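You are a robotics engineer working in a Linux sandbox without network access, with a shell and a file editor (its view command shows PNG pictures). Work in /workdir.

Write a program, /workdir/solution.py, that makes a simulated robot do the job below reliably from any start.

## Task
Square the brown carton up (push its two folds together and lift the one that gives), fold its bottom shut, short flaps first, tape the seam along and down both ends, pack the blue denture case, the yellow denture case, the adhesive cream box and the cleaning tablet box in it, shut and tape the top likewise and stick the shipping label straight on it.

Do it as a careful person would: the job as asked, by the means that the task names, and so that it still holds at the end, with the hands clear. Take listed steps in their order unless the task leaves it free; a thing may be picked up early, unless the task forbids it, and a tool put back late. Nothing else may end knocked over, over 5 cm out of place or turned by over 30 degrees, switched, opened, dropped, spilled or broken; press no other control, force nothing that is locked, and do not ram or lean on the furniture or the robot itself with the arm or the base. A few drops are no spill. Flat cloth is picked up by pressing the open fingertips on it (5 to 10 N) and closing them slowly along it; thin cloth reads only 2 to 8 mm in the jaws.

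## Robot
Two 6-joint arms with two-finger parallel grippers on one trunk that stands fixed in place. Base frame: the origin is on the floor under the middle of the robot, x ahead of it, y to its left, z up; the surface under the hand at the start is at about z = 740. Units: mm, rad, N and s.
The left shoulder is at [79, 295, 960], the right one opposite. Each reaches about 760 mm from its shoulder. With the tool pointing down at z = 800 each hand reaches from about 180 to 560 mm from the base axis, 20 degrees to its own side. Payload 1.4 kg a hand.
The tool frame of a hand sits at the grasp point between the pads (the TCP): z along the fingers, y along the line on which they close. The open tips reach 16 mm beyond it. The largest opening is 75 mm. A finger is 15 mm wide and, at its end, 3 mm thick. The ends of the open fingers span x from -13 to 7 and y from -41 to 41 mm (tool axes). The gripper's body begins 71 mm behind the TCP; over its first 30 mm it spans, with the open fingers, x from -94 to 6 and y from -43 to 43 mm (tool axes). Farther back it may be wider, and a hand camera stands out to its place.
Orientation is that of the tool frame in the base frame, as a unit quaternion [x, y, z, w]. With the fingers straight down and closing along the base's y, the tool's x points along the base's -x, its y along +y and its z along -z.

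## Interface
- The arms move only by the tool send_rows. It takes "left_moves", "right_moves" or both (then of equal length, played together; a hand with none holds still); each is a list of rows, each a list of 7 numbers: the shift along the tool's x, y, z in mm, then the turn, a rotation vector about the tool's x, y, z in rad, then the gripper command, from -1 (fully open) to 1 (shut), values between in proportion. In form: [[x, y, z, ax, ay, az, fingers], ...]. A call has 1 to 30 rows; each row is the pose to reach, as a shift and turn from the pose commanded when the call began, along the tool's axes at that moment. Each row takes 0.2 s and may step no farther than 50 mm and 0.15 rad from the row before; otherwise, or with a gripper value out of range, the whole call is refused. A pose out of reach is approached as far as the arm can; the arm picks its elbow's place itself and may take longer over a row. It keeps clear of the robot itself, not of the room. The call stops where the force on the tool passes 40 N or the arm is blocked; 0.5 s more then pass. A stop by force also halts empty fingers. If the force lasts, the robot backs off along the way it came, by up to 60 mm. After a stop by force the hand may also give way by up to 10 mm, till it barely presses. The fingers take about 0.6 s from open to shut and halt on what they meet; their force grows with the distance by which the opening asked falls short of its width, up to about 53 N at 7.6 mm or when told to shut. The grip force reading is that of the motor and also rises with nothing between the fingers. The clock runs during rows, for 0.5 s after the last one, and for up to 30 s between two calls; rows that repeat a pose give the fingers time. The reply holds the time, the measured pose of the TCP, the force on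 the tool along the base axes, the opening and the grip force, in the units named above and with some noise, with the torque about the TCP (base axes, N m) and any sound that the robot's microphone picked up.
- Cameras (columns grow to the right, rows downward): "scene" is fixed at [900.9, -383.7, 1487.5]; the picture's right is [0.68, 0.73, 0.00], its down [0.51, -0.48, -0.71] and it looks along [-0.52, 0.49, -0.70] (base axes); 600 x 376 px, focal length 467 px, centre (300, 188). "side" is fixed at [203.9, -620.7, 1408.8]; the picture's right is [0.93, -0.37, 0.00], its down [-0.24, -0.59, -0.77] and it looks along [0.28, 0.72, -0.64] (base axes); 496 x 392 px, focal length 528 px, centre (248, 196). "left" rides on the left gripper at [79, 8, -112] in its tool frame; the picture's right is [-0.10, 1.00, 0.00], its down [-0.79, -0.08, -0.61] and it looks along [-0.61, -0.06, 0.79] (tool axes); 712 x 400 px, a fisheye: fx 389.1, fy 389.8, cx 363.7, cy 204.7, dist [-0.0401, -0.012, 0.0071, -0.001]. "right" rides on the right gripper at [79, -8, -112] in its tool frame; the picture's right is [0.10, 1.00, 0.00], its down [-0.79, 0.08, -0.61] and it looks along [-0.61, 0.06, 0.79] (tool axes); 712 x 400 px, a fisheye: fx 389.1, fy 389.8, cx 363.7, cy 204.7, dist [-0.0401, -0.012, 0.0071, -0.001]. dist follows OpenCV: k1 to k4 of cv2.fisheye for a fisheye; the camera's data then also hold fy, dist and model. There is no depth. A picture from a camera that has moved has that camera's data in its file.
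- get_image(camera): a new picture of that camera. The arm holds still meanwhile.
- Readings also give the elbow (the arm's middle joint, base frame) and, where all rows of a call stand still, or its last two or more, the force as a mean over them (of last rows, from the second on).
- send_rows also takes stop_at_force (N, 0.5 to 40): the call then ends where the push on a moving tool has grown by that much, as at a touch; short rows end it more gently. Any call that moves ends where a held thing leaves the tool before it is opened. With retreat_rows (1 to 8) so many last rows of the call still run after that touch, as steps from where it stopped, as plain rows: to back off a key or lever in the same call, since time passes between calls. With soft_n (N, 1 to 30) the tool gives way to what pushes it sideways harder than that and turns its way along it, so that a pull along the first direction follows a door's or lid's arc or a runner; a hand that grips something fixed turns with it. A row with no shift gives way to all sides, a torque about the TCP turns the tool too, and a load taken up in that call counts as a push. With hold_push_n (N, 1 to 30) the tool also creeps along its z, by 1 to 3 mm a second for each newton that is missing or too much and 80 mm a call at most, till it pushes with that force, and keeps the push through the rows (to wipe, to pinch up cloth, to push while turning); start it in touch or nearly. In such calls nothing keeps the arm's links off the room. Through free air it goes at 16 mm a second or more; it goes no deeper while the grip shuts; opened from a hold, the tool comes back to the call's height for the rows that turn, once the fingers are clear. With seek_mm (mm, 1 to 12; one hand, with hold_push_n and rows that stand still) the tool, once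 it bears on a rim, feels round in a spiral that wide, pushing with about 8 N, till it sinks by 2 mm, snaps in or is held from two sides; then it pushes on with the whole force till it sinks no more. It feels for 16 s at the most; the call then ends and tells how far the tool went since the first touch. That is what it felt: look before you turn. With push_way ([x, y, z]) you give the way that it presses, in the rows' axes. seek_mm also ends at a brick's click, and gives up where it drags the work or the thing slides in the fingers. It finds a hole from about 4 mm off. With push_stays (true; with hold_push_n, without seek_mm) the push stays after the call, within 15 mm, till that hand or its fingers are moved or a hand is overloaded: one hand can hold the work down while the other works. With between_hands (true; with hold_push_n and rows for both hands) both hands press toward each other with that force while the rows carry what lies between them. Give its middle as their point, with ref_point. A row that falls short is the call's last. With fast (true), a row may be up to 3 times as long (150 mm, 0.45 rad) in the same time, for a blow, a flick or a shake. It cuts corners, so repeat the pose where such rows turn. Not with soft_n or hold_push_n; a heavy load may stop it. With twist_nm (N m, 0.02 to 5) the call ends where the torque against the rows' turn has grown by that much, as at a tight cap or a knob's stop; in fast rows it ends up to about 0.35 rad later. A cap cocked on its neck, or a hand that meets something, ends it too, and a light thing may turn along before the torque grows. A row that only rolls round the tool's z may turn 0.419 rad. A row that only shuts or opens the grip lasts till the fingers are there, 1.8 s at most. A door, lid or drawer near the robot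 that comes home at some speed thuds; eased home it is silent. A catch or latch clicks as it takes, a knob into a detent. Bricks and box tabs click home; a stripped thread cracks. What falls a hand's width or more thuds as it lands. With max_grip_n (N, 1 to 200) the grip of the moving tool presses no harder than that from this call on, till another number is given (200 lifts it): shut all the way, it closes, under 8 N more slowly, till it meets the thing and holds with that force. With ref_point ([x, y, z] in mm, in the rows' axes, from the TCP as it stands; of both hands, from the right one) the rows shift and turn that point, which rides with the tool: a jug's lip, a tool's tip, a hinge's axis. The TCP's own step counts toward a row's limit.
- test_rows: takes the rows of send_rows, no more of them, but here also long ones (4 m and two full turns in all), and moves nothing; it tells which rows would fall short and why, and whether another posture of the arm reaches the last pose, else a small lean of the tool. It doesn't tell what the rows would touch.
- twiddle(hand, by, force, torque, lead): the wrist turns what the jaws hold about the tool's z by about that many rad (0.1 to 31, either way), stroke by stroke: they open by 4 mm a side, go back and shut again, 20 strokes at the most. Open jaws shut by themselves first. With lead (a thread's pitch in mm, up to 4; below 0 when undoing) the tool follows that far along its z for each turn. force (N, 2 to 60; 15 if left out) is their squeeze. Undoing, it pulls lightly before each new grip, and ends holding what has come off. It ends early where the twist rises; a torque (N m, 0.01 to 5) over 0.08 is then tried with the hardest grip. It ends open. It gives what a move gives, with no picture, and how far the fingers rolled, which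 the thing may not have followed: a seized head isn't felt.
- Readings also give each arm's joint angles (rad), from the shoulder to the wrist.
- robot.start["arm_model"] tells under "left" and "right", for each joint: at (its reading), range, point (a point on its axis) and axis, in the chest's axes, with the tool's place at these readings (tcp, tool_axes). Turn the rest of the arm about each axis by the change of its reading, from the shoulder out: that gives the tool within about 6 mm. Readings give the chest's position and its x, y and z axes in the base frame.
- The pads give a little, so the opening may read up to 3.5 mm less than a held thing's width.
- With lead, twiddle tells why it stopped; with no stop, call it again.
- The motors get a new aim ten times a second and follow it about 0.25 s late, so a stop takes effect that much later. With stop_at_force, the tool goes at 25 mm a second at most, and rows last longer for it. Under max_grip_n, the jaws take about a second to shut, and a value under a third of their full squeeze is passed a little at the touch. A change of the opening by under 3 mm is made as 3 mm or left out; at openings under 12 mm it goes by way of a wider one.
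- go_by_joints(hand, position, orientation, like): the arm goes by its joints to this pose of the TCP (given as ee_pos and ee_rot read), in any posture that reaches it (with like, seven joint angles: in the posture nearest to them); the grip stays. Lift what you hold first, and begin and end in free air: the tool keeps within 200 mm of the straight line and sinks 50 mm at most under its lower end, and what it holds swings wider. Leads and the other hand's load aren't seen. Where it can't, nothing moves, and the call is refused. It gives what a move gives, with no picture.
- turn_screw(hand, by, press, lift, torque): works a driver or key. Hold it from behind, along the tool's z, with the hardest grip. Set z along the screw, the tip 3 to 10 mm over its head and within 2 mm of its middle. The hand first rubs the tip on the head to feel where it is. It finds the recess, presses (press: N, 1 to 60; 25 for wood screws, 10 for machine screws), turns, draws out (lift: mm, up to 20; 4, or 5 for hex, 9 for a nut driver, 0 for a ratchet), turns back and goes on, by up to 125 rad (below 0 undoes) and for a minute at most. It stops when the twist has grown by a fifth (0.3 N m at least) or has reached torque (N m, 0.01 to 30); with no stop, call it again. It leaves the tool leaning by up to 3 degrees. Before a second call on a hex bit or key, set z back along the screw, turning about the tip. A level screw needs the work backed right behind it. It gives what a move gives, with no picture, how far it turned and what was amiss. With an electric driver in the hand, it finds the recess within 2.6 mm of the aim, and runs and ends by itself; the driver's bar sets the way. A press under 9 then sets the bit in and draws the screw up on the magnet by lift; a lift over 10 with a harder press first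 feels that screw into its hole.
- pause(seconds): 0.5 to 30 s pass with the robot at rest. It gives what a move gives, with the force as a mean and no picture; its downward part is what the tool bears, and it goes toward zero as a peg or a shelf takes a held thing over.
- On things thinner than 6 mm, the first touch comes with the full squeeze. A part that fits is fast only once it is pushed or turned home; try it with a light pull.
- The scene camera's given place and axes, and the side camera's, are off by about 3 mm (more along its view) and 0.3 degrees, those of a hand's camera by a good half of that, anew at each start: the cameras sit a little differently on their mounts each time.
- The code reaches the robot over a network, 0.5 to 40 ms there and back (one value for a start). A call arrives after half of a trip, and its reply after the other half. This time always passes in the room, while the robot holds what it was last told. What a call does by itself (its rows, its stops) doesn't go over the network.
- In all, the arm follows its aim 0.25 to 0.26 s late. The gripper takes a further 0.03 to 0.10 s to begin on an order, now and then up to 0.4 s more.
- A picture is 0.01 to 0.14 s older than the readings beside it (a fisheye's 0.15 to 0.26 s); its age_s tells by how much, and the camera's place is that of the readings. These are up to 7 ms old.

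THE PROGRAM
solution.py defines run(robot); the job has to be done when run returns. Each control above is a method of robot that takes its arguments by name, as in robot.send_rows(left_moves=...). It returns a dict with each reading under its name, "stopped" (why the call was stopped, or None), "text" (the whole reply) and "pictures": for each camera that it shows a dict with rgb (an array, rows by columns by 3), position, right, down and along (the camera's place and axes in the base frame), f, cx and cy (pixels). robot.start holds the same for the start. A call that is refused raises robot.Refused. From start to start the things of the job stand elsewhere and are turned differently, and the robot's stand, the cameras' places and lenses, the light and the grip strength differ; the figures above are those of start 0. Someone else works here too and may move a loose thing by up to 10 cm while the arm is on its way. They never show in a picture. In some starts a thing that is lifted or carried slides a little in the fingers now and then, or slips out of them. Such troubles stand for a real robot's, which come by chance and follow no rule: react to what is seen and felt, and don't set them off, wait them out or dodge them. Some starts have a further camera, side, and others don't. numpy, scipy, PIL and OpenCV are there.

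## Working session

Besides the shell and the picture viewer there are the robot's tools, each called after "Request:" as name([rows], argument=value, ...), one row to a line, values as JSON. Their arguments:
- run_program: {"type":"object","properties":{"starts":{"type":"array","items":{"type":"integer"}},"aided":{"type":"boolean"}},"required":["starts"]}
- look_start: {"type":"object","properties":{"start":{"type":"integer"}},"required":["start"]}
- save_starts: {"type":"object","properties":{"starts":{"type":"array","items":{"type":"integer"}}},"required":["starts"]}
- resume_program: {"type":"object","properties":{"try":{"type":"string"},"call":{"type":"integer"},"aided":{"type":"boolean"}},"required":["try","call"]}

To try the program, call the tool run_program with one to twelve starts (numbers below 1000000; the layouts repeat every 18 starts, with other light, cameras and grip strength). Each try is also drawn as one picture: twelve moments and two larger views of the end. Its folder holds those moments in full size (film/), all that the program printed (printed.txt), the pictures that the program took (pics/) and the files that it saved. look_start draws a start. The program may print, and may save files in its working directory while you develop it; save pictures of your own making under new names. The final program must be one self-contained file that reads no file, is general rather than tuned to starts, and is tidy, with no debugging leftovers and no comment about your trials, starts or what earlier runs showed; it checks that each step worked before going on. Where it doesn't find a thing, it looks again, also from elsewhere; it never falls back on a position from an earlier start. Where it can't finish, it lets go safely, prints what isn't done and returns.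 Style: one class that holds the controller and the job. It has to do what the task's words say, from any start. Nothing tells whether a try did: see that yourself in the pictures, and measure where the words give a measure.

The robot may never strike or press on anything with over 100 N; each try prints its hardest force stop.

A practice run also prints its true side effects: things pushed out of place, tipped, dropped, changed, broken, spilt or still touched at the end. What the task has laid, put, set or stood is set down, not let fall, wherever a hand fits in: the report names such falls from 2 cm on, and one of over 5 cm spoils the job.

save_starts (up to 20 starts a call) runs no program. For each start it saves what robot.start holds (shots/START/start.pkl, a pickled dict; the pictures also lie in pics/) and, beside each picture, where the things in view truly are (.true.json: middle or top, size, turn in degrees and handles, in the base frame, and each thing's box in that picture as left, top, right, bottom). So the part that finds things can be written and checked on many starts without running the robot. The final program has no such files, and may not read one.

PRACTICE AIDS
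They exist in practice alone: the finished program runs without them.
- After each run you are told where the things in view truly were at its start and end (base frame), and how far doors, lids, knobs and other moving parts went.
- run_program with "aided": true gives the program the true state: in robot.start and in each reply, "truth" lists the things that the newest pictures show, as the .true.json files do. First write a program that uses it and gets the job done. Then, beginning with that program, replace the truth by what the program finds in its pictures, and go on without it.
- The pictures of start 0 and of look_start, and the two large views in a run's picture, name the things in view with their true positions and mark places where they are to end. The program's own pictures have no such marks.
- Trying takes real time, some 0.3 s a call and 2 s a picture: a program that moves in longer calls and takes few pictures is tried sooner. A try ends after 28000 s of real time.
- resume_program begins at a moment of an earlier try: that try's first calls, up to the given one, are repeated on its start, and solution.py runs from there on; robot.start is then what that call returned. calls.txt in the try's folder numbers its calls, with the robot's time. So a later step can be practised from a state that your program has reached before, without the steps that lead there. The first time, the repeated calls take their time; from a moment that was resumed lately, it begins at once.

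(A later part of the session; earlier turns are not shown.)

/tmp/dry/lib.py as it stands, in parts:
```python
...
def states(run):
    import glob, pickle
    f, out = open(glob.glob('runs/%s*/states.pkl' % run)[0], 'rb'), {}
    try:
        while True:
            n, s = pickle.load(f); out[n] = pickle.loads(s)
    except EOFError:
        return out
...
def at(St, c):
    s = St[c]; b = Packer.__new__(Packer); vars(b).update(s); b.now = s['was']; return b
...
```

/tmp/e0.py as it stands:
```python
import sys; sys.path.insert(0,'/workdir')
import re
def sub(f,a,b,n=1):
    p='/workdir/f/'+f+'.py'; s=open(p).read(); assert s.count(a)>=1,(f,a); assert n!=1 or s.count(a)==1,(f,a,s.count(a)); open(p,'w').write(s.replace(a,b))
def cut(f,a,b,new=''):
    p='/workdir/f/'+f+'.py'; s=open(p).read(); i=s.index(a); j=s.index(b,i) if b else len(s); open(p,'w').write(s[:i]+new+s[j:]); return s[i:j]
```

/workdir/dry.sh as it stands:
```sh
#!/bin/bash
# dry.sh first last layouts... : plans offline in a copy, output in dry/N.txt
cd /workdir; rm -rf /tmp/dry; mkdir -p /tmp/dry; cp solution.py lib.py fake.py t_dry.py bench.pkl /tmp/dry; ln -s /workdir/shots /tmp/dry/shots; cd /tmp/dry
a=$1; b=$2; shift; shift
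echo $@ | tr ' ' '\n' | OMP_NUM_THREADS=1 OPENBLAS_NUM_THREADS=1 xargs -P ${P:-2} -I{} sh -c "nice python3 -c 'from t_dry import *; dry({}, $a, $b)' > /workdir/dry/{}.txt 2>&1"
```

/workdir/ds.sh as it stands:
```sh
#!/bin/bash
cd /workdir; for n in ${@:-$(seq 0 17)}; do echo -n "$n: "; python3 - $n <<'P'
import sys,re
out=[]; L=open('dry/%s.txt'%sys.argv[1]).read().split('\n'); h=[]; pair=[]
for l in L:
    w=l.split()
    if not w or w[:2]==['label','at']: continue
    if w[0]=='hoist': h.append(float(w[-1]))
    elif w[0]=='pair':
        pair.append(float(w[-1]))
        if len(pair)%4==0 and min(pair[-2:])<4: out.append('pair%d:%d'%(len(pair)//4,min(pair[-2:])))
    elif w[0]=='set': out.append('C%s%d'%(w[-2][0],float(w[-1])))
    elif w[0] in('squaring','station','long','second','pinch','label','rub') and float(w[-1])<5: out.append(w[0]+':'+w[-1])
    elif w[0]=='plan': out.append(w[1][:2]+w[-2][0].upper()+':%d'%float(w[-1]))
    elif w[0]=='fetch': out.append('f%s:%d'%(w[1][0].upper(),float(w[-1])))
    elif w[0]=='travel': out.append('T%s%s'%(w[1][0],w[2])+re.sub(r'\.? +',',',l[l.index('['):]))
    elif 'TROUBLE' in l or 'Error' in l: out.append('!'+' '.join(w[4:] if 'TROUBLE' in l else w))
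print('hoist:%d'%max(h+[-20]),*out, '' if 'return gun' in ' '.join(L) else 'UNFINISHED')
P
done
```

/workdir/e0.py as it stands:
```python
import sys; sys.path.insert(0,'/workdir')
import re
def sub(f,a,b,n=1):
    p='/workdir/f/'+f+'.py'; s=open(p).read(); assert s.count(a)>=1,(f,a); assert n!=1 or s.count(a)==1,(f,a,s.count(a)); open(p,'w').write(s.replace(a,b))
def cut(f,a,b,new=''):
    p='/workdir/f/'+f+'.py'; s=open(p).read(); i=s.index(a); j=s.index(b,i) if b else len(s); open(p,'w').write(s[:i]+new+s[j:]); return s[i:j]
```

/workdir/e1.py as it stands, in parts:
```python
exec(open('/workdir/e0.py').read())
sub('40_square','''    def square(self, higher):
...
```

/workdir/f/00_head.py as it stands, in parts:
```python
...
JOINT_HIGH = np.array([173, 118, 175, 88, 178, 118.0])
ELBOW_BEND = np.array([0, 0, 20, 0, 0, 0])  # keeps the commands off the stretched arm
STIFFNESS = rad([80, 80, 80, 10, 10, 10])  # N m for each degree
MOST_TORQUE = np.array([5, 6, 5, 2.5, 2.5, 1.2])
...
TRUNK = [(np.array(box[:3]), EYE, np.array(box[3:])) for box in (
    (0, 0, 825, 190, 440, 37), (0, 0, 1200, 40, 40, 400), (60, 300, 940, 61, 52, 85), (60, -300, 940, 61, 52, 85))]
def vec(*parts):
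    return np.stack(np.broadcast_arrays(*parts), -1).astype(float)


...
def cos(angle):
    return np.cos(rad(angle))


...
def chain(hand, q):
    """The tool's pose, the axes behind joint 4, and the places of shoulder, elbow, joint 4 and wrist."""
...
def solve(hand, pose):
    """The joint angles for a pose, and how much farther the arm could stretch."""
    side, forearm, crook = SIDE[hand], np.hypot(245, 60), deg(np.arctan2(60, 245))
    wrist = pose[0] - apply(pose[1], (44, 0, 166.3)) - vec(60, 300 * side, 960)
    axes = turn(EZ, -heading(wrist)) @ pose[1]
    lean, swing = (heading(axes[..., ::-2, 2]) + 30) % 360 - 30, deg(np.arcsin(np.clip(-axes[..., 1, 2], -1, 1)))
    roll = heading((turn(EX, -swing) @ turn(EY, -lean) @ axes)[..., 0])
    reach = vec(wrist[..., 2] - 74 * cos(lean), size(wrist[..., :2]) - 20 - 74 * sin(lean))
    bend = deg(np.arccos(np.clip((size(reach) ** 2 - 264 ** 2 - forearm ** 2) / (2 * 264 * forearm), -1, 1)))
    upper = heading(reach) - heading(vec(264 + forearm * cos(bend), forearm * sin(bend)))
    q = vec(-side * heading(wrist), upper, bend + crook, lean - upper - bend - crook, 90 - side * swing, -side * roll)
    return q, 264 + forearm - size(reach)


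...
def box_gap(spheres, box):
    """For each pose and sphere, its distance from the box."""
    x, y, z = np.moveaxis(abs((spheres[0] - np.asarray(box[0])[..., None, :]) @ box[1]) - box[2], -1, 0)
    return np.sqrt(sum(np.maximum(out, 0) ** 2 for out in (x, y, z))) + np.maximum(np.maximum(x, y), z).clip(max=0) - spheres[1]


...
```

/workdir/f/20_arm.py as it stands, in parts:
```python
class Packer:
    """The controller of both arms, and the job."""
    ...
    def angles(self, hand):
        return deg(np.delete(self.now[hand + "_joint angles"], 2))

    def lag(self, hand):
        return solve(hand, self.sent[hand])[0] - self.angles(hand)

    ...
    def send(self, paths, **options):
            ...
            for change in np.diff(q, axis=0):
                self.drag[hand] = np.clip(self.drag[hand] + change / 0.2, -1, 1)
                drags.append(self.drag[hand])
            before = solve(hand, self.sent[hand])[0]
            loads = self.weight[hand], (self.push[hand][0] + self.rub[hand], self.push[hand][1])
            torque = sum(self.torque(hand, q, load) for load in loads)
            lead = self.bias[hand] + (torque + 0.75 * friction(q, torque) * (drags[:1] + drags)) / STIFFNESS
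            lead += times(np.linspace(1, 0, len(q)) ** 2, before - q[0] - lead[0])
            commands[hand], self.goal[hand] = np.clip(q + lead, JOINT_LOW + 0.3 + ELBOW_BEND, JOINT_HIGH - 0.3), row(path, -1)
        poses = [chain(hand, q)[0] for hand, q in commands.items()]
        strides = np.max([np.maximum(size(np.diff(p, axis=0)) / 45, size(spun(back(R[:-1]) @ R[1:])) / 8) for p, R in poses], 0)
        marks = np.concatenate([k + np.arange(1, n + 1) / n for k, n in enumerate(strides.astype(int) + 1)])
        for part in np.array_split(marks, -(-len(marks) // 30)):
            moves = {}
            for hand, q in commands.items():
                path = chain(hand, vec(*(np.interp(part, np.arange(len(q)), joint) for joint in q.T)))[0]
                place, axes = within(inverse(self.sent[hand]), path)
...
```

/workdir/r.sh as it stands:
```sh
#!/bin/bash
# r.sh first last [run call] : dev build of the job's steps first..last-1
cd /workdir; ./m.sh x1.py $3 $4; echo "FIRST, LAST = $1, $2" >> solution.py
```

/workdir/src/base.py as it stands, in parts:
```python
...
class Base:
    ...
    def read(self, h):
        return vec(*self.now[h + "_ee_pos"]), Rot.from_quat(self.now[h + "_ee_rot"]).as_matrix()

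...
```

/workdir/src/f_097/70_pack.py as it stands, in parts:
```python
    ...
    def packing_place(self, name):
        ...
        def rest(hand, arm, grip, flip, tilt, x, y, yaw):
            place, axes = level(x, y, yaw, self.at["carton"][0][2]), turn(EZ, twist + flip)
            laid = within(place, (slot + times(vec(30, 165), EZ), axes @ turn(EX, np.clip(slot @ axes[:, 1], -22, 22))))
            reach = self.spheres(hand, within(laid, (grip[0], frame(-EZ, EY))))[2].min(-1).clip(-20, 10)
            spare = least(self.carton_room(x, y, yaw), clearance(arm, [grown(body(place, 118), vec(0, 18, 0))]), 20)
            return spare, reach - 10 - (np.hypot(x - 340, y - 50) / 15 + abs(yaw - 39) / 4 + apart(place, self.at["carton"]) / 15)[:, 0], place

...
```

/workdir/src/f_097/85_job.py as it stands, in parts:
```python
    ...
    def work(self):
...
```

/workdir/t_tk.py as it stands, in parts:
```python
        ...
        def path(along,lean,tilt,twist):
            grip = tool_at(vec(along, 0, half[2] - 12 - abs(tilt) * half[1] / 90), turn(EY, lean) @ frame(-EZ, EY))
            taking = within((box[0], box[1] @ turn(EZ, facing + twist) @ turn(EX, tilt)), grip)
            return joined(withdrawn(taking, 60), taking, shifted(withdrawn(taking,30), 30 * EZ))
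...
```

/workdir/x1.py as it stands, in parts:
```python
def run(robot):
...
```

```bash
cd /workdir && cat f/30_look.py f/35_find.py
```

```text
    # Seeing

    def lens(self, hand, q, error):
        return within(true_pose(hand, q, error), (self.mount[hand][0] + error[11:14], spin(error[14:]) @ self.mount[hand][1]))

    def view(self, camera):
        """The camera's latest picture at its true pose, with the arms marked as hiding what is behind them."""
        view = view_of(camera, self.now["pictures"][camera])
        if camera in HANDS:
            view["angles"] = solve(camera, within(view["pose"], inverse(self.mount[camera])))[0] + self.link_angles(camera) - self.angles(camera)
            view["pose"] = self.lens(camera, view["angles"], self.error[camera])
            finger = FINGER_RIM + (0, self.now[camera + "_opening"] / 2, 0)
            for rim in finger, finger * (1, -1, 1), PALM_RIM:
                cover_hull(view, self.point(camera, rim))
            view["clear nearby"] = view["clear"].copy()
        else:
            view["pose"] = shifted(view["pose"], self.offset[camera])
        for hand in HANDS:
            centres, radii, _ = self.spheres(hand, self.pose(hand), self.now[hand + "_opening"])
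            own = 2 * len(FINGER) + len(PALM)
            shown = slice(own, own + len(self.carried[hand])) if hand == camera else slice(None)
            cover_spheres(view, centres[0, shown], radii[shown] + 7)
        self.keep(view)  #DEV
        return view

    def look(self, *cameras):
        self.call("pause", seconds=0.5)
        TRUTH.clear()  #DEV
        views = []
        for camera in cameras or (*HANDS, *self.offset):
            self.call("get_image", camera=camera)
            views.append(self.view(camera))
        return views

    def balance(self, views):
        """Finds each camera's grey from how it shows the flat carton."""
        points = within(self.bench, (vec(*np.mgrid[-170:130:8, -220:220:8], 10).reshape(-1, 3), EYE))[0]
        for camera in {view["camera"] for view in views}:
            rgb = np.vstack([colour(view, to_pixels(view, points)) for view in views if view["camera"] == camera] + [np.tile(70 * CARD, (9, 1))])
            red, green, blue = rgb.T
            self.grey[camera] = np.median(rgb[(red > blue + 30) & (red > 1.25 * blue) & (red < 2.1 * blue) & (red < 1.35 * green)], 0) / CARD

    def hiding(self, name):
        """The boxes that may hide the thing, with what is in and on the carton."""
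        return self.room(name) + [grown(within(within(self.at["carton"], pose), HULLS[other][-1]), 4) for other, pose in self.load.items()]

    def sight(self, view, points, hiding):
        """The colours at those points, and whether they are in plain view."""
        pixels, rays, grey = to_pixels(view, points), points - view["pose"][0], self.grey[view["camera"]]
        plain = np.all([sample(view["clear"], pixels) > 0.99] + [entry(view["pose"][0], rays, box) > 1 for box in hiding], 0)
        return np.minimum(colour(view, pixels) / grey, 250 / grey.max()), plain

    def find(self, name, model, views):
        """The place and turn at which the thing's colour best fills its outline and no more, as seen from above."""
        boxes, room = model(0, 0, np.arange(0, 360, 10)), self.hiding(name)
        top = max(np.max(box[0][..., 2] + apply(abs(box[1]), box[2])[..., 2]) for box in boxes)
        grid = within(self.bench, (vec(*np.mgrid[-270:401:5, -470:471:5], top - TABLE - 3), EYE))[0]
        votes, count = -0.3, 0.6
        for view in views:
            rgb, plain = self.sight(view, grid.reshape(-1, 3), room)
            votes, count = votes + plain * likeness(rgb, name), count + plain
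        chart, near = np.float32(votes / count).reshape(grid.shape[:2]), vec(*np.mgrid[-210:211:5, -210:211:5], 0)
        outlines = np.float32(meeting(1e5 * EZ, near.reshape(-1, 3) - 1e5 * EZ, boxes)).reshape(-1, *near.shape[:2])
        rings = [cv2.dilate(outline, None, iterations=3) - outline for outline in outlines]
        filled = np.array([cv2.filter2D(chart, -1, outline / outline.sum() - 0.6 * ring / ring.sum()) for outline, ring in zip(outlines, rings)])
        k, i, j = np.argwhere(filled == filled[:, 20:-20, 20:-20].max())[0]
        return *grid[i, j, :2], wrap(10 * k + heading(self.bench[1][:, 0]))

    def fit(self, name, model, guess, spans, views, hiding=None):
        """The model's parameters at which its boxes best cover the thing's colour, and how well they do."""
        guess, spans, chance = vec(*guess), vec(*spans), np.random.default_rng(0)
        best, hiding = guess, self.hiding(name) if hiding is None else hiding

        def samples(reach, blur=4, count=2400):
            boxes = model(*(best + reach * spans * chance.uniform(-1, 1, (count // len(model(*best)), len(best)))).T)
            shares = chance.uniform(-2, 2, (len(boxes), count // len(boxes), 3)).clip(-1, 1)
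            points = np.vstack([box[0] + apply(box[1], share * box[2]) for box, share in zip(boxes, shares)])
            points += chance.normal(0, blur, points.shape)
            for view in views:
                rgb, plain = self.sight(view, points, hiding)
                if plain.sum() > 9:
                    eye, worth = view["pose"][0], 1 if view["camera"] in HANDS else 0.5
                    yield eye, points[plain] - eye, worth * likeness(rgb[plain], name)

        for reach in 1, 1, 0.5, 0.25, 0.12, 0.06:
            seen = list(samples(reach))
            for step in reach * np.diag(spans)[spans > 0]:
                tried = best + np.linspace(-1, 1, 9)[:, None] * step
                boxes = model(*tried.T)
                best = tried[np.argmax(sum(meeting(eye, rays, boxes) @ like for eye, rays, like in seen) - 8 * size((tried - guess) / (spans + 1e-9)) ** 2)]
        boxes = [shifted(box, 2 * CORNERS) for box in model(*best)]
        seen = [(meeting(eye, rays, boxes).mean(0), like) for eye, rays, like in samples(0, 9)]
        inside, outside = (sum(like[hit == side].sum() for hit, like in seen) / (30 + sum(abs(like[hit == side]).sum() for hit, like in seen)) for side in (1, 0))
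        return best, (inside - outside) / 2

    def find_bench(self, views, near, span):
        """Finds the bench by its edges, and with it what stands round it."""
        def score(x, y, yaw):
            total = 0
            for view, (rim, across) in itertools.product(views, BENCH_RIMS):
                pixels = [to_pixels(view, within(level(x, y, yaw), (rim + side * width * across, EYE))[0]) for side in (-1, 1)]
                step = np.subtract(*(np.log(colour(view, side) + 10) for side in pixels))
                plain = least(*(sample(view["clear"], side) for side in pixels))
                total = total + size(times(plain, np.clip(5 * step - 4 * step.mean(-1, keepdims=True), -0.3, 0.3)).mean(-2))
            return total

        for width, reach in (20, span), (7, (20, 20, 4)):
            near = search(score, *zip(np.subtract(near, reach), np.add(near, reach)))[0]
        self.bench = level(*near)
        self.things.update({name: [within(self.bench, box)] for name, box in FURNITURE.items()})
        self.balance(views)
        return near

    def watch(self, hand, target, *avoid, far=400):
        """Brings a free hand to its own side, clear of those spheres, with its camera on the target."""
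        room, others = self.room(), [(centres, radii + 15) for centres, radii in map(all_of, (self.standing(OTHER[hand]), *avoid))]

        def score(away, *lean):
            pose = aimed(target, away, leaning(*lean))
            off = size(within(pose, (LENS, EYE))[0] - target - far * vec(-0.35, 0.5 * SIDE[hand], 0.8))
            return (least(self.gaps(self.spheres(hand, pose, 75), room, others), 45) - off / 8 - abs(lean[2]) / 10)[:, 0]

        (away, *lean), best = search(score, (far - 60, far + 200), (-30, 70), (-60, 60), (-120, 120), crowd=48)
        say("watch", hand, vec(away, *lean), best) if best < 15 else 0  #DEV
        self.travel(hand, aimed(target, away, leaning(*lean)), 75)

    def survey(self, hand):
        """Pictures of the table from postures that differ as much as they can."""
        u, v, far, *lean = np.random.default_rng(0).uniform((-40, -200, 270, -50, -70, -180), (160, 240, 420, 80, 70, 180), (5000, 6)).T
        poses = aimed(within(self.bench, (vec(u, v, 0), EYE))[0], far, leaning(*lean), 28)
        free = np.flatnonzero(self.gaps(self.spheres(hand, poses), self.room(), [self.standing(OTHER[hand])]) > 35)
        q, chosen, views = motor_angles(hand, poses, self.error[hand])[0], [free[0]], []
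        while len(chosen) < 14:
            chosen.append(free[size((q[free, None] - q[chosen]) * (2, 2, 2, 1.5, 1.5, 1)).min(1).argmax()])
        while chosen:
            nearest = chosen.pop(abs(q[chosen] - self.angles(hand)).max(1).argmin())
            self.travel(hand, row(poses, nearest), 0)
            views += self.look(hand)
        return views

    def calibrate(self, views):
        """Finds the arms' errors, and the wrist's play in each view, at which the rays to the same spots meet best."""
        pairs, q = matches(views), np.reshape([view["angles"] for view in views], (2, -1, 6))

        def lenses(shares):
            poses = []
            for hand, angles, share in zip(HANDS, q.copy(), shares.reshape(2, -1)):
                self.error[hand] = arm_error(hand, self.home[hand], share[:len(USUAL_ERROR)])
                angles[:, 3:] += 0.12 * share[len(USUAL_ERROR):].reshape(-1, 3)
                poses.append(self.lens(hand, angles, self.error[hand]))
            return joined(*poses)

        steps = np.eye(2 * len(USUAL_ERROR) + 3 * len(views))
        shares = np.zeros(len(steps))
        for blur in 25, 12, 6, 3, 1.5, 0.8, 0.8:
            miss, likely = crossing(*lenses(shares), pairs)
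            weight = likely / (blur + miss ** 2 / blur)
            slopes = np.array([crossing(*lenses(shares + step / 1000), pairs)[0] - miss for step in steps]) * 1000 * weight
            shares -= np.linalg.solve(slopes @ slopes.T + steps, slopes @ (miss * weight) + shares)
        for view, *pose in zip(views, *lenses(shares)):
            view["pose"] = pose
        say("pairs", len(pairs), (likely & (abs(miss) < 1.5)).sum(), "%.2f" % np.median(abs(miss[likely & (abs(miss) < 3)])))  #DEV

    def get_bearings(self):
        """Looks the table over, learns from the pictures how the arms are off, and finds everything."""
        views = [self.view(camera) for camera in (*HANDS, "scene")]
        self.balance(views)
        x, y, yaw = self.find("carton", flat_panels, views)
        flat = self.fit("carton", flat_panels, (x, y, wrap(yaw, 180)), (25, 25, 8), views)[0]
        bench = self.find_bench(views, flat + (24, 14, -5), (35, 40, 20))
        self.things["clutter"], views = [within(self.bench, (vec(100, 0, 0), EYE, vec(260, 420, 80)))], []
        for hand in HANDS:
            self.watch(OTHER[hand], self.on_top(0, -230 * SIDE[hand]))
            views += self.survey(hand)
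        self.calibrate(views)
        self.goal = {hand: self.pose(hand) for hand in HANDS}
        self.watch("right", self.on_top(0, -230))
        del self.things["clutter"]
        fixed = self.look(*self.offset)
        self.balance(views + fixed)
        flat = self.fit("carton", flat_panels, flat, (35, 35, 8), views)[0]
        for view in fixed:
            seen, quality = self.fit("carton", flat_panels, flat, (20, 20, 0), [view])
            self.offset[view["camera"]] = (flat - seen) * (quality > SEEN and size(flat - seen) < 25)
            say("offset", view["camera"], flat - seen, "%.2f" % quality)  #DEV
        self.find_bench(views[::2], bench, (35, 40, 12))
        TRUTH.update(EVER)  #DEV
        for name in ("label", "gun", *GOODS):
            self.spot(name, views)
        self.put_carton(lying(level(*flat), 2))
        self.judge("carton", 1)  #DEV

    def on_top(self, u, v):
        return self.bench[0] + self.bench[1] @ vec(u, v, 0)

    def on_bench(self, spheres):
        """How far the spheres stay behind the table's near edge."""
        return ((spheres[0] - self.bench[0]) @ self.bench[1][:, 0]).min((-1, -2)) - BENCH_EDGE

    def best_fit(self, name, model, guesses, spans, views):
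        """The first good fit near one of the guesses or, failing that, wherever the thing shows best."""
        anywhere = ((*self.find(name, lambda *place: model(*place, *guess[3:]), views), *guess[3:]) for guess in guesses)
        fits = []
        for guess in itertools.chain(guesses, anywhere):
            fits.append(self.fit(name, model, guess, spans, views))
            if fits[-1][1] > WELL_SEEN and len(fits) >= len(guesses):
                break
        return max(fits, key=lambda found: found[1])

    def spot(self, name, views):
        """Notes where a loose thing lies; tells whether it is seen."""
        def pose(x, y, yaw):
            return level(x, y, yaw, TABLE + SHAPES[name][1])

        known = placing(self.at.get(name, self.bench))
        (x, y, yaw), quality = self.best_fit(name, lambda *place: shape(name, pose(*place)), [known], (15, 15, 60 if name in GOODS else 20), views)
        if quality > GLIMPSED or name not in self.at:
            self.put(name, pose(x, y, known[2] + wrap(yaw - known[2], 360 if name == "gun" else 180)))
        self.judge(name, quality)  #DEV
        return quality > GLIMPSED

    def spot_carton(self, views):
        """Notes how the carton stands or lies, as expected or as it may, with its shear and its upper flaps; tells whether it is seen."""
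        states = [(self.at["carton"], self.shear), *self.maybe]
        stances = np.array([pose[1] for pose, _ in states])
        ends = vec(*(49 + 70 * cos(flaps.min()) for flaps in (self.lower, self.upper))).clip(51)

        def pose(x, y, yaw, state, shear):
            axes = stances[np.int32(state)]
            half = vec(98.5, 3.5 + 70 * cos(shear), ends[np.int32(axes[..., 2, 2] < 0)])
            return vec(x, y, TABLE + (abs(axes[..., 2, :]) * half).sum(-1)), turn(EZ, wrap(yaw, 180)) @ axes

        def model(*state):
            return panels(pose(*state[:5]), state[4], state[5:], self.lower)

        guesses = [(*place[:2], 0, state, shear, *self.upper) for state, ((place, _), shear) in enumerate(states)]
        found, quality = self.best_fit("carton", model, guesses, (25, 25, 12, 0, 20, *[25 * (stances[0, 2, 2] > 0.9)] * 4), views)
        if quality > SEEN:
            self.shear, self.maybe = found[4] if found[4] > -82 else -88, []
            self.put_carton(pose(*found[:4], self.shear), found[5:])
        self.judge("carton", quality)  #DEV
        return quality > SEEN

    def seek(self, name):
        """Looks for the thing with the free hands, where it is expected and then over the whole table."""
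        free = [hand for hand in HANDS if not self.push[hand][0].any() and not self.held[hand]]
        for target, far in (self.at[name][0], 400), *((self.on_top(60, v), 500) for v in (0, -200, 200)):
            for hand in sorted(free, key=lambda hand: SIDE[hand] * (self.goal[hand][0] - target)[1]):
                self.watch(hand, target, far=far)
            views = self.look()
            if self.spot_carton(views) if name == "carton" else self.spot(name, views):
                return views
        raise RuntimeError(f"the {name} isn't found")

    def approach(self, name, plan):
        """Brings a hand to the start of a plan for a loose thing, anew if that has moved. Gives the plan with its path set by a last look."""
        for _ in range(5):
            before, (hand, opening, path, *rest) = self.at[name], plan()
            self.make_way(hand, path)
            self.travel(hand, row(path, 0), opening)
            if not self.spot(name, self.look(hand)):
                self.seek(name)
            if apart(before, self.at[name]) < 16:
                if apart(self.goal[hand], row(path, 0)) > 5:
                    self.travel(hand, row(path, 0), opening)
                return hand, within(self.at[name], within(inverse(before), path)), *rest
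        raise RuntimeError(f"the {name} doesn't stay in its place")

    def insist(self, attempt, done, trouble, tries=3):
        """Makes the attempt and looks at the carton, until it is done."""
        while not done():
            if not tries:
                raise RuntimeError(trouble)
            self.stage(trouble)  #DEV
            attempt()
            self.seek("carton")
            tries -= 1

    def check_grip(self, *hands):
        if min(self.now[hand + "_opening"] for hand in hands) < 1.2:
            raise RuntimeError("a flap isn't in the jaws")
```

```bash
cd /workdir && grep -n -E "^(plan|fetch|set|STAGE|MISSED|BLOCKED|width|TEXT)" runs/097_start165/dbg.txt | awk -F: '$1>0' | sed -n '/cleaning/,/adhesive/p' | cut -c1-140 | head -50
```

```text
212:STAGE 643 935s cleaning tablet box
213:plan cleaning tablet box left -45.0
214:STAGE 643 935s the carton doesn't get to its place
215:set [342.1  49.7  38.2] left 25.0
219:plan cleaning tablet box left -47.4
220:fetch left -12.9
222:TEXT 670 the left upper arm leant on something, up to 5 N
224:MISSED 74.5
225:TEXT 671 the left upper arm leant on something, up to 5 N
230:STAGE 686 996s cleaning tablet box
231:plan cleaning tablet box left -48.8
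232:STAGE 686 996s the carton doesn't get to its place
233:set [335.1  73.   52.6] left 25.0
237:plan cleaning tablet box left -45.8
238:fetch left -6.2
241:TEXT 711 the left upper arm leant on something, up to 11 N
242:TEXT 712 the left upper arm leant on something, up to 12 N
243:TEXT 713 the left upper arm leant on something, up to 14 N
244:TEXT 714 the left upper arm leant on something, up to 15 N
246:MISSED 75.1
247:TEXT 715 the left upper arm leant on something, up to 15 N
248:TEXT 716 the left upper arm leant on something, up to 15 N
253:STAGE 730 1069s cleaning tablet box
254:plan cleaning tablet box left -45.3
255:plan cleaning tablet box left -45.3
256:fetch left -6.4
259:TEXT 738 the left upper arm leant on something, up to 15 N
260:TEXT 739 the left upper arm leant on something, up to 15 N
261:TEXT 740 the left upper arm leant on something, up to 16 N
263:TEXT 741 the left upper arm leant on something, up to 19 N
264:MISSED 0.0
265:TEXT 742 the left upper arm leant on something, up to 14 N
266:TEXT 743 the left upper arm leant on something, up to 14 N stopped in row 3 (left hand): the force on the tool passed its limit at 40 N 
267:TEXT 744 the left upper arm leant on something, up to 7 N
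272:STAGE 759 1125s cleaning tablet box
273:plan cleaning tablet box left -45.3
274:plan cleaning tablet box left -45.3
275:fetch left -9.7
277:TEXT 767 the left upper arm leant on something, up to 14 N
278:TEXT 768 the left upper arm leant on something, up to 15 N
279:TEXT 769 the left upper arm leant on something, up to 16 N
280:TEXT 770 the left upper arm leant on something, up to 17 N
282:MISSED 74.8
283:TEXT 771 the left upper arm leant on something, up to 17 N
284:TEXT 772 the left upper arm leant on something, up to 17 N
289:STAGE 786 1172s cleaning tablet box
290:plan cleaning tablet box left -42.4
291:plan cleaning tablet box left -42.4
292:fetch left -9.6
295:width 44.6
```

```bash
cd /workdir && cat > /tmp/a.py <<'E'
import sys; sys.path.insert(0,'/workdir')
from t_dry import *
St=states('097_start165')
for k in (669,670,710,711,713,738,741,767,770,794,795,796,797,798):
    b=at(St,k); q=b.angles('left'); _,_,(sh,el,f4,wr)=chain('left',q+b.error['left'][:6])
    sp=(el[None,None],np.zeros(1))
    g={n:round(min(box_gap(sp,x).min() for x in bs)) for n,bs in {**b.things,'trunk':TRUNK}.items() if bs}
    mid=np.linspace(sh,el,7)[None,1:],np.zeros(6)
    print(k,q.round(),'lag',b.lag('left').round(1)[:3],'el',el.round(),sorted(g.items(),key=lambda t:t[1])[:3],'beam',box_gap(mid,TRUNK[0]).round())
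E
python3 /tmp/a.py; cat t_el.py | head -30; python3 t_el.py 2>&1 | tail -30
```

```text
669 [ 25.  90.  16.  23.  59. -37.] lag [4.4 1.8 1.8] el [317. 179. 958.] [('carton', 59), ('trunk', 159), ('gun', 229)] beam [[ 98.  97.  97. 108. 130. 159.]]
670 [ 25.  93.  13.  25.  59. -37.] lag [ 3.9 -1.4  4.8] el [317. 179. 947.] [('carton', 49), ('trunk', 152), ('gun', 220)] beam [[ 96.  94.  92. 101. 123. 152.]]
710 [ 23.  80.  38.  10.  52. -29.] lag [-0.   1.9 -1.7] el [ 318.  192. 1006.] [('carton', 99), ('trunk', 193), ('gun', 257)] beam [[106. 113. 121. 137. 162. 193.]]
711 [ 23.  89.  19.  19.  53. -28.] lag [ 0.4  4.  -3. ] el [320. 187. 965.] [('carton', 58), ('trunk', 166), ('gun', 228)] beam [[ 99. 100. 101. 113. 136. 166.]]
713 [ 23.  89.  19.  19.  53. -28.] lag [ 1.   2.9 -0.6] el [320. 187. 964.] [('carton', 57), ('trunk', 166), ('gun', 227)] beam [[ 99.  99. 100. 112. 136. 166.]]
738 [ 23.  89.  17.  19.  53. -29.] lag [ 0.5  3.4 -2.2] el [321. 187. 963.] [('carton', 57), ('trunk', 165), ('gun', 226)] beam [[ 99.  99. 100. 112. 135. 165.]]
741 [ 23.  92.  14.  19.  52. -28.] lag [1.  2.7 1.4] el [320. 187. 952.] [('carton', 45), ('trunk', 158), ('gun', 218)] beam [[ 97.  95.  94. 105. 128. 158.]]
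767 [ 25.  89.  18.  17.  55. -30.] lag [ 0.4  3.9 -3.7] el [318. 181. 963.] [('carton', 57), ('trunk', 163), ('gun', 231)] beam [[ 99.  99. 100. 111. 134. 163.]]
770 [ 25.  90.  16.  19.  55. -30.] lag [0.4 2.2 1.8] el [318. 181. 959.] [('carton', 53), ('trunk', 161), ('gun', 227)] beam [[ 98.  98.  98. 109. 131. 161.]]
794 [ 25.  87.  18.  27.  62. -29.] lag [ 0.8  1.3 -0.2] el [317. 181. 972.] [('carton', 67), ('trunk', 168), ('gun', 237)] beam [[100. 102. 104. 116. 139. 168.]]
795 [ 25.  87.  18.  27.  62. -29.] lag [ 0.8  1.4 -0.2] el [317. 181. 972.] [('carton', 67), ('trunk', 168), ('gun', 237)] beam [[100. 102. 104. 116. 139. 168.]]
796 [ 25.  86.  21.  26.  62. -29.] lag [ 0.9  2.9 -3.4] el [317. 181. 978.] [('carton', 73), ('trunk', 172), ('gun', 242)] beam [[101. 104. 107. 120. 143. 172.]]
797 [ 25.  90.  14.  30.  62. -29.] lag [ 0.5 -1.6  4. ] el [317. 179. 958.] [('carton', 53), ('trunk', 159), ('gun', 228)] beam [[ 98.  97.  97. 108. 130. 159.]]
798 [ 24.  77.  30.  30.  61. -30.] lag [-0.2 -1.2 -1. ] el [ 312.  185. 1019.] [('carton', 113), ('trunk', 199), ('gun', 273)] beam [[108. 118. 128. 144. 169. 199.]]
from t_dry import *
import re,glob
for f in sorted(glob.glob('runs/09*/dbg.txt')+glob.glob('runs/08[7-9]*/dbg.txt')):
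    ev=re.findall(r"TEXT (\d+) the (left|right) ([a-z ]*) leant on something,? up to (\d+)",open(f).read()); last=-9
    if not ev: continue
    run=f.split('/')[1]; St=states(run)
    for c,h,what,F in ev:
        c=int(c)
        if c>last+3:
            b=at(St,c); print(run,c,what,F,end=' '); why(b,h,b.pose(h),b.now[h+'_opening'])
        last=c
087_start39 637 upper arm 11 left carton -5.7 box 2 row 0 sph 50; label -3.1 box 0 row 0 sph 21; cleaning -2.0 box 0 row 0 sph 3; margin 0.3 [ 25.  88.  19.  21.  59. -38.]; leaflet 3.0 box 0 row 0 sph 47;
088_start48 373 forearm 5 left wall -13.5 box 0 row 0 sph 61; trunk 9.3 box 2 row 0 sph 62; lever 17.8 box 0 row 0 sph 61; carton 26.0 box 0 row 0 sph 56; margin 27.1 [ 26. -54. 148.  -6.  54.  13.];
088_start48 381 forearm 9 left wall -13.6 box 0 row 0 sph 61; trunk 9.2 box 2 row 0 sph 62; lever 17.7 box 0 row 0 sph 61; margin 27.1 [ 26. -54. 148.  -6.  52.  13.]; carton 28.5 box 0 row 0 sph 56;
088_start48 391 forearm 19 left wall -15.2 box 0 row 0 sph 61; carton -0.3 box 0 row 0 sph 56; trunk 8.8 box 2 row 0 sph 62; lever 15.7 box 0 row 0 sph 61; margin 21.1 [ 26. -54. 154.  -9.  54.   8.];
088_start57 595 upper arm 12 left carton -13.3 box 2 row 0 sph 50; margin 0.0 [ 23.  90.  16.  21.  54. -27.]; cleaning 2.0 box 0 row 0 sph 3; label 3.1 box 0 row 0 sph 19; leaflet 4.9 box 0 row 0 sph 34;
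089_start80 345 forearm 19 right carton -0.4 box 2 row 0 sph 0; margin 13.7 [ 34.  45.  71.  56.  51. 104.]; trunk 34.4 box 3 row 0 sph 51; label 113.8 box 1 row 0 sph 24; table 165.0 ;
089_start80 353 forearm 4 right carton 3.5 box 4 row 0 sph 25; margin 13.6 [ 33.  45.  71.  55.  46. 104.]; trunk 34.8 box 3 row 0 sph 51; label 120.1 box 1 row 0 sph 24; table 171.7 ;
089_start80 373 forearm 23 right carton 1.2 box 2 row 0 sph 4; margin 13.7 [ 29.  45.  71.  56.  46. 104.]; trunk 37.4 box 3 row 0 sph 51; label 97.8 box 1 row 0 sph 24; adhesive 158.4 box 0 row 0 sph 25;
089_start80 396 forearm 19 right carton 8.0 box 2 row 0 sph 0; margin 13.6 [ 25.  46.  72.  55.  40. 104.]; trunk 40.2 box 3 row 0 sph 51; label 87.4 box 1 row 0 sph 24; adhesive 149.3 box 0 row 0 sph 25;
096_start147 678 upper arm 11 left margin 0.2 [ 23.  89.  18.  23.  54. -27.]; carton 0.7 box 2 row 0 sph 50; label 2.5 box 0 row 0 sph 19; leaflet 4.3 box 0 row 0 sph 34; cleaning 5.9 box 0 row 0 sph 1;
097_start165 670 upper arm 5 left carton -18.4 box 2 row 0 sph 50; label -18.1 box 0 row 0 sph 21; table -4.7 ; margin 0.0 [ 25.  92.  14.  25.  60. -37.]; leaflet 1.0 box 0 row 0 sph 47;
097_start165 711 upper arm 11 left carton -6.8 box 2 row 0 sph 50; label -1.6 box 0 row 0 sph 19; margin 0.3 [ 23.  88.  19.  19.  53. -28.]; leaflet 8.1 box 0 row 0 sph 47; cleaning 8.3 box 0 row 0 sph 3;
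097_start165 738 upper arm 15 left carton -8.3 box 2 row 0 sph 50; label -0.3 box 0 row 0 sph 19; margin 0.1 [ 23.  89.  17.  19.  53. -29.]; cleaning 6.6 box 0 row 0 sph 3; leaflet 6.9 box 0 row 0 sph 47;
097_start165 767 upper arm 14 left label -9.8 box 0 row 0 sph 23; carton -7.6 box 2 row 0 sph 50; margin 0.2 [ 24.  89.  18.  17.  55. -30.]; leaflet 4.9 box 0 row 0 sph 47; cleaning 8.5 box 0 row 0 sph 3;
```

```bash
cd /workdir && cat > /tmp/e.py <<'E'
exec(open('/workdir/e0.py').read())
sub('20_arm',' + 0.3 + ELBOW_BEND,',' + 0.3,')
sub('00_head','ELBOW_BEND = np.array([0, 0, 20, 0, 0, 0])  # keeps the commands off the stretched arm\n','')
sub('00_head','(2 * 264 * forearm), -1, 1)))','(2 * 264 * forearm), -1, cos(10))))')
sub('00_head','"""The joint angles for a pose, and how much farther the arm could stretch."""','"""The joint angles for a pose, with the elbow never quite straight, and how much farther the arm could stretch."""')
sub('70_pack','vec(0, 18, 0))]), 20)','vec(0, 18, 12))]), 20)')
E
python3 /tmp/e.py && ./r.sh 0 11 && (time ./dry.sh 1 11 3 12 7 13 15 1 4 6 ) 2>&1 | grep real; ./ds.sh 3 12 7 13 15 1 4 6; grep -E "^(13|15|1|4|6):" /tmp/ds_old.txt
```

```text
real	6m48.432s
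3: hoist:9 squaring:4.2 Cr20 blL:11 yeL:10 clL:-53 Cl25 clL:-47 fL:-7 Tl-6[45,-3,-3.] clR:12 adL:12 Cl25 
12: hoist:-10 squaring:-24.0 Cl1 clL:12 blL:11 yeL:11 adR:10 Cl25 Tl0[13,-7,-7.] 
7: hoist:16 Cr21 pair2:-2 clR:12 blL:-20 Cl25 blL:-20 fL:8 blL:10 yeL:-55 Cl25 yeL:-36 fL:0 yeL:11 adR:12 Cl25 
13: hoist:11 Cr20 blL:11 yeL:2 Cl25 yeL:0 fL:8 yeL:10 clR:-37 Cl25 clL:9 adL:-5 Cl25 adL:-5 fR:6 adL:11 Cl25 
15: hoist:-10 squaring:-33.0 Cr21 blL:11 yeL:9 clR:-3 Cl25 clR:12 adR:12 Cl25 
1: hoist:17 Cr19 yeL:1 Cl25 yeL:2 fL:6 yeL:11 clR:-17 clR:-17 fR:3 clR:10 blL:-30 blL:-30 fL:7 blL:11 adR:12 Cl25 
4: hoist:16 squaring:1.3 Cr21 Tr-11[46,11,29.] yeR:10 clR:3 Cl25 clR:2 fR:9 clR:12 blL:-31 blL:-31 fL:0 blL:11 adR:12 Cl25 
6: hoist:1 Cr20 clR:12 blL:11 yeL:10 adR:12 Cl25 
1: hoist:17 Cr20 yeL:2 Cl25 yeL:2 fL:9 yeL:11 clR:-23 clR:-23 fR:-9 Tr-10[45,-7,-7.] clR:12 blL:-30 blL:-30 fL:7 blL:11 adR:12 Cl25 
4: hoist:16 squaring:1.3 Cr21 yeR:9 clR:3 Cl25 clR:2 fR:8 clR:12 blL:-31 blL:-31 fL:0 blL:11 adR:12 Cl25 
6: hoist:1 Cr20 clR:12 blL:11 yeL:10 adR:12 Cl25 
13: hoist:11 Cr20 pair2:-3 blL:11 yeL:2 Cl25 yeL:0 fL:8 yeL:11 clR:-36 Cl25 clL:10 adL:-5 Cl25 adL:-5 fR:2 adL:12 Cl25 
15: hoist:-11 squaring:-32.9 Cr21 blL:11 yeL:7 clR:-14 Cl25 clR:12 adR:12 Cl25 
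```

```bash
cd /workdir && cat f/10_see.py; cat r.sh m.sh x1.py; cat > final.sh <<'E'
#!/bin/bash
cd /workdir; cat f/0*.py f/1*.py f/2*.py f/[3-8]*.py | grep -v '#DEV' > final.py; printf '\n\ndef run(robot):\n    Packer(robot).work()\n' >> final.py; wc final.py
python3 - <<'P'
import ast,re,collections
s=open('/workdir/final.py').read(); t=ast.parse(s)
names=collections.Counter(re.findall(r'[A-Za-z_]\w*',s))
for n in ast.walk(t):
    if isinstance(n,ast.FunctionDef) and names[n.name]<2: print('unused',n.name)
loads={n.id for n in ast.walk(t) if isinstance(n,ast.Name) and isinstance(n.ctx,ast.Load)}|{n.attr for n in ast.walk(t) if isinstance(n,ast.Attribute) and isinstance(n.ctx,ast.Load)}
for n in ast.walk(t):
    if isinstance(n,ast.FunctionDef):
        if n.name not in loads: print('never loaded',n.name)
        L={m.id for m in ast.walk(n) if isinstance(m,ast.Name) and isinstance(m.ctx,ast.Load)}
        S={m.id for m in ast.walk(n) if isinstance(m,ast.Name) and isinstance(m.ctx,ast.Store)}|{a.arg for a in n.args.args}
        if S-L-{'_','self'}: print(n.name,n.lineno,S-L-{'_','self'})
for n in t.body:
    if isinstance(n,ast.Assign):
        for m in ast.walk(n):
            if isinstance(m,ast.Name) and isinstance(m.ctx,ast.Store) and m.id not in loads: print('unused const',m.id)
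print('longest',sorted(map(len,s.split('\n')))[-10:], sum(len(l)>140 for l in s.split('\n')), sum(len(l)>120 for l in s.split('\n')))
P
E
chmod +x final.sh; ./final.sh
```

```text
# Colours as ranges: the least and most hue, the least and most saturation, the least brightness, and their worth.
WHITE, STICKER = (-99, 399, -1, 0.16, 2.1, 1), (-99, 399, -1, 0.2, 1.5, 0)
COLOURS = {"carton": [(20, 46, 0.25, 0.5, 0.2, 1), (20, 60, 0.4, 2, 0.2, 0)], "gun": [(-15, 14, 0.42, 2, 0.3, 1)], "label": [WHITE],
           "blue denture case": [(195, 230, 0.36, 2, 0.3, 1), (198, 228, 0.15, 2, 1.5, 1), STICKER],
           "yellow denture case": [(34, 62, 0.52, 2, 0.5, 1), (30, 62, 0.8, 2, 0.4, 1), (44, 66, 0.22, 2, 2.2, 1), STICKER],
           "cleaning tablet box": [(236, 330, 0.11, 2, 0.2, 1)], "adhesive cream box": [WHITE, (110, 185, 0.12, 2, 1, 1)],
           "tape": [(15, 44, 0.55, 2, 0.7, 1), (10, 44, 0.1, 2, 1.9, 1)]}
CARD = vec(2.36, 2, 1.5)
FAINT, GLIMPSED, SEEN, WELL_SEEN = 0.4, 0.55, 0.7, 0.85
# A finger's and the palm's corners, as the hand's own camera sees them.
FINGER_RIM = np.array([(x, y, z) for x, z, thick in ((7, 16, 3), (-5, 16, 3), (7, -45, 26), (7, -62, 26), (-55, -42, 26), (-97, -56, 26)) for y in (-1, thick)])
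PALM_RIM = np.array([(x, y, z) for x in (-97, 6) for y in range(-45, 46, 10) for z in (-64, -88)])
LENS = vec(79, 0, -112)


def aimed(target, far, axes, off=25):
    """The tool's pose at which its camera has the target that far away, and that far off the fingers' line."""
    return tool_at(target, axes, LENS + times(far, vec(-sin(off), 0, cos(off))))


def camera_pose(picture):
    return vec(*picture["position"]), vec(*(picture[axis] for axis in ("right", "down", "along")))


def sharpened(rgb):
    """The picture with each pixel on the light or the dark side of an edge, not between."""
    rgb = np.float32(cv2.GaussianBlur(rgb, (0, 0), 0.8))
    light, dark = cv2.dilate(rgb, None), cv2.erode(rgb, None)
    return np.uint8(np.where((2 * rgb - light - dark).sum(-1, keepdims=True) > 0, light, dark))


def view_of(camera, picture):
    rgb = np.asarray(picture["rgb"])
    return dict(camera=camera, rgb=rgb, planes=cv2.split(sharpened(rgb)), clear=np.ones(rgb.shape[:2], np.uint8), pose=camera_pose(picture),
                focal=vec(picture["f"], picture.get("fy", picture["f"])), centre=vec(picture["cx"], picture["cy"]), bend=picture.get("dist"))


def to_pixels(view, points):
    local = (points - view["pose"][0]) @ view["pose"][1]
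    off = size(local[..., :2]) + 1e-9
    angle = np.minimum(np.arctan2(off, local[..., 2]), 1.5)
    out = np.tan(angle) if view["bend"] is None else angle * np.polyval([*view["bend"][::-1], 1], angle ** 2)
    return view["centre"] + view["focal"] * times(out / off, local[..., :2])


def to_rays(view, pixels):
    """The pixels' directions in the camera's axes."""
    flat = (pixels - view["centre"]) / view["focal"]
    out = size(flat) + 1e-9
    angle = np.arctan(out)
    for _ in range(0 if view["bend"] is None else 6):
        angle = out / np.polyval([*view["bend"][::-1], 1], angle ** 2)
    return np.concatenate([times(np.sin(angle) / out, flat), np.cos(angle)[..., None]], -1)


def sample(image, pixels):
    return ndimage.map_coordinates(image, [pixels[..., 1], pixels[..., 0]], np.float32, order=1)


def colour(view, pixels):
    return np.stack([sample(plane, pixels) for plane in view["planes"]], -1)


def cover_hull(view, points):
    hull = cv2.convexHull(to_pixels(view, points).astype(np.int32))
    cv2.polylines(cv2.fillConvexPoly(view["clear"], hull, 0), [hull], True, 0, 9)


def cover_spheres(view, centres, radii):
    radii = view["focal"][0] * 1.1 * np.minimum(radii / size(centres - view["pose"][0]), 1)
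    for centre, radius in zip(to_pixels(view, centres).astype(int).tolist(), radii):
        cv2.circle(view["clear"], centre, int(radius), 0, -1)


def likeness(rgb, name):
    """From -1 to 1, how much these colours, in shares of grey, are that thing's."""
    hue, saturation, brightness = np.moveaxis(cv2.cvtColor(np.float32(rgb).reshape(1, -1, 3), cv2.COLOR_RGB2HSV).reshape(rgb.shape), -1, 0)
    hue = (hue + 40) % 360 - 40
    return np.max([least((hue - first) / 4, (last - hue) / 4, (saturation - pale) / 0.04, (deep - saturation) / 0.04, (brightness / dark - 1) / 0.15, worth)
                   for first, last, pale, deep, dark, worth in COLOURS[name]], 0).clip(-1)


def entry(eye, rays, box):
    """At which share of each ray the box begins."""
    start, half = (np.float32(v)[..., None] for v in (apply(back(box[1]), eye - box[0]), box[2]))
    pace = 1 / (np.float32(back(box[1])) @ np.float32(rays.T) + 1e-9)
    middle, depth = -start * pace, half * abs(pace)
    near, far = np.moveaxis(middle - depth, -2, 0), np.moveaxis(middle + depth, -2, 0)
    first, last = np.maximum(np.maximum(*near[:2]), near[2]), np.minimum(np.minimum(*far[:2]), far[2])
    return np.where((first < last) & (first > 0), first, np.inf)


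def meeting(eye, rays, boxes):
    return least(*(entry(eye, rays, box) for box in boxes)) < np.inf


def matches(views):
    """Rows of two views' numbers and a ray of each toward what seems the same spot."""
    sift, seen, found = cv2.SIFT_create(1000, contrastThreshold=0.02), [], []
    for i, view in enumerate(views):
        keys, marks = sift.detectAndCompute(cv2.cvtColor(view["rgb"], cv2.COLOR_RGB2GRAY), cv2.erode(view["clear"], np.ones((7, 7))))
        if len(keys) > 9:
            marks, rays = np.sqrt(marks / marks.sum(1, keepdims=True)), to_rays(view, np.array([key.pt for key in keys]) - 0.25)
            for j, other_marks, other_rays in seen:
                unlike = 1 - marks @ other_marks.T
                best, two = unlike.argmin(1), np.partition(unlike, 1, 1)[:, :2]
                sure = (unlike.argmin(0)[best] == np.arange(len(marks))) & (two[:, 0] < 0.64 * two[:, 1])
                found.append(np.c_[np.full((len(rays), 2), (i, j)), rays, other_rays[best]][sure][::sure.sum() // 60 + 1])
            seen.append((i, marks, rays))
    return np.vstack(found)


def crossing(eyes, axes, pairs):
    """By how many pixels the paired rays miss each other, and whether they meet at a likely place."""
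    i, j = pairs[:, :2].T.astype(int)
    one, other, base = np.einsum("nij,nj->ni", axes[i], pairs[:, 2:5]), np.einsum("nij,nj->ni", axes[j], pairs[:, 5:]), eyes[j] - eyes[i]
    normal = np.cross(one, other)
    square = (normal ** 2).sum(1) + 1e-9
    far = np.array([(np.cross(base, ray) * normal).sum(1) / square for ray in (other, one)])
    return 390 * (normal * base).sum(1) / np.sqrt(square) / (np.hypot(*far) + 1e-9), (far > 80).all(0) & (far < 1200).all(0) & (square > 0.01)
#!/bin/bash
# r.sh first last [run call] : dev build of the job's steps first..last-1
cd /workdir; ./m.sh x1.py $3 $4; echo "FIRST, LAST = $1, $2" >> solution.py
#!/bin/bash
# dev build: m.sh exp.py [run call]   (with run and call, b.restore() takes up the controller's state of that moment)
cd /workdir; cat f/0*.py f/dev0.py f/1*.py f/2*.py f/dev1.py f/[3-8]*.py "$1" > solution.py 2>/dev/null
[ -n "$2" ] && python3 - "$2" "$3" >> solution.py <<'PY'
import pickle, sys, glob
f = open(glob.glob('runs/%s*/states.pkl' % sys.argv[1])[0], 'rb')
while True:
    n, state = pickle.load(f)
    if n == int(sys.argv[2]):
        print("\nSAVED =", repr(state)); break
PY
python3 -m py_compile solution.py


def run(robot):
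    if "SAVED" in globals():
        b = Packer.__new__(Packer); b.restore(); b.robot, b.now = robot, {**b.was, **robot.start}
        if not hasattr(b, "held"):
            b.held, b.seat, b.load = {}, {}, {}
            for h in HANDS: b.hold(h, None)
    else:
        b = Packer(robot)
    b.work()
  1997  12909 107205 final.py
unused __init__
never loaded __init__
plan_pair 810 {'best'}
watch 983 {'best'}
plan_squaring 1146 {'best'}
fold_long_flaps 1399 {'best'}
plan_tumbling 1504 {'best'}
ready_gun 1611 {'best'}
taping_place 1637 {'best'}
plan_labelling 1864 {'best'}
dab 1914 {'best'}
rest 1756 {'slant', 'arm'}
rest 1769 {'arm'}
rest 1781 {'tilt'}
longest [160, 162, 162, 163, 164, 166, 166, 168, 173, 173] 52 149
```

```bash
cd /workdir
cp -r f src/f_098; ./r.sh 0 11
```

```text
(no output)
```

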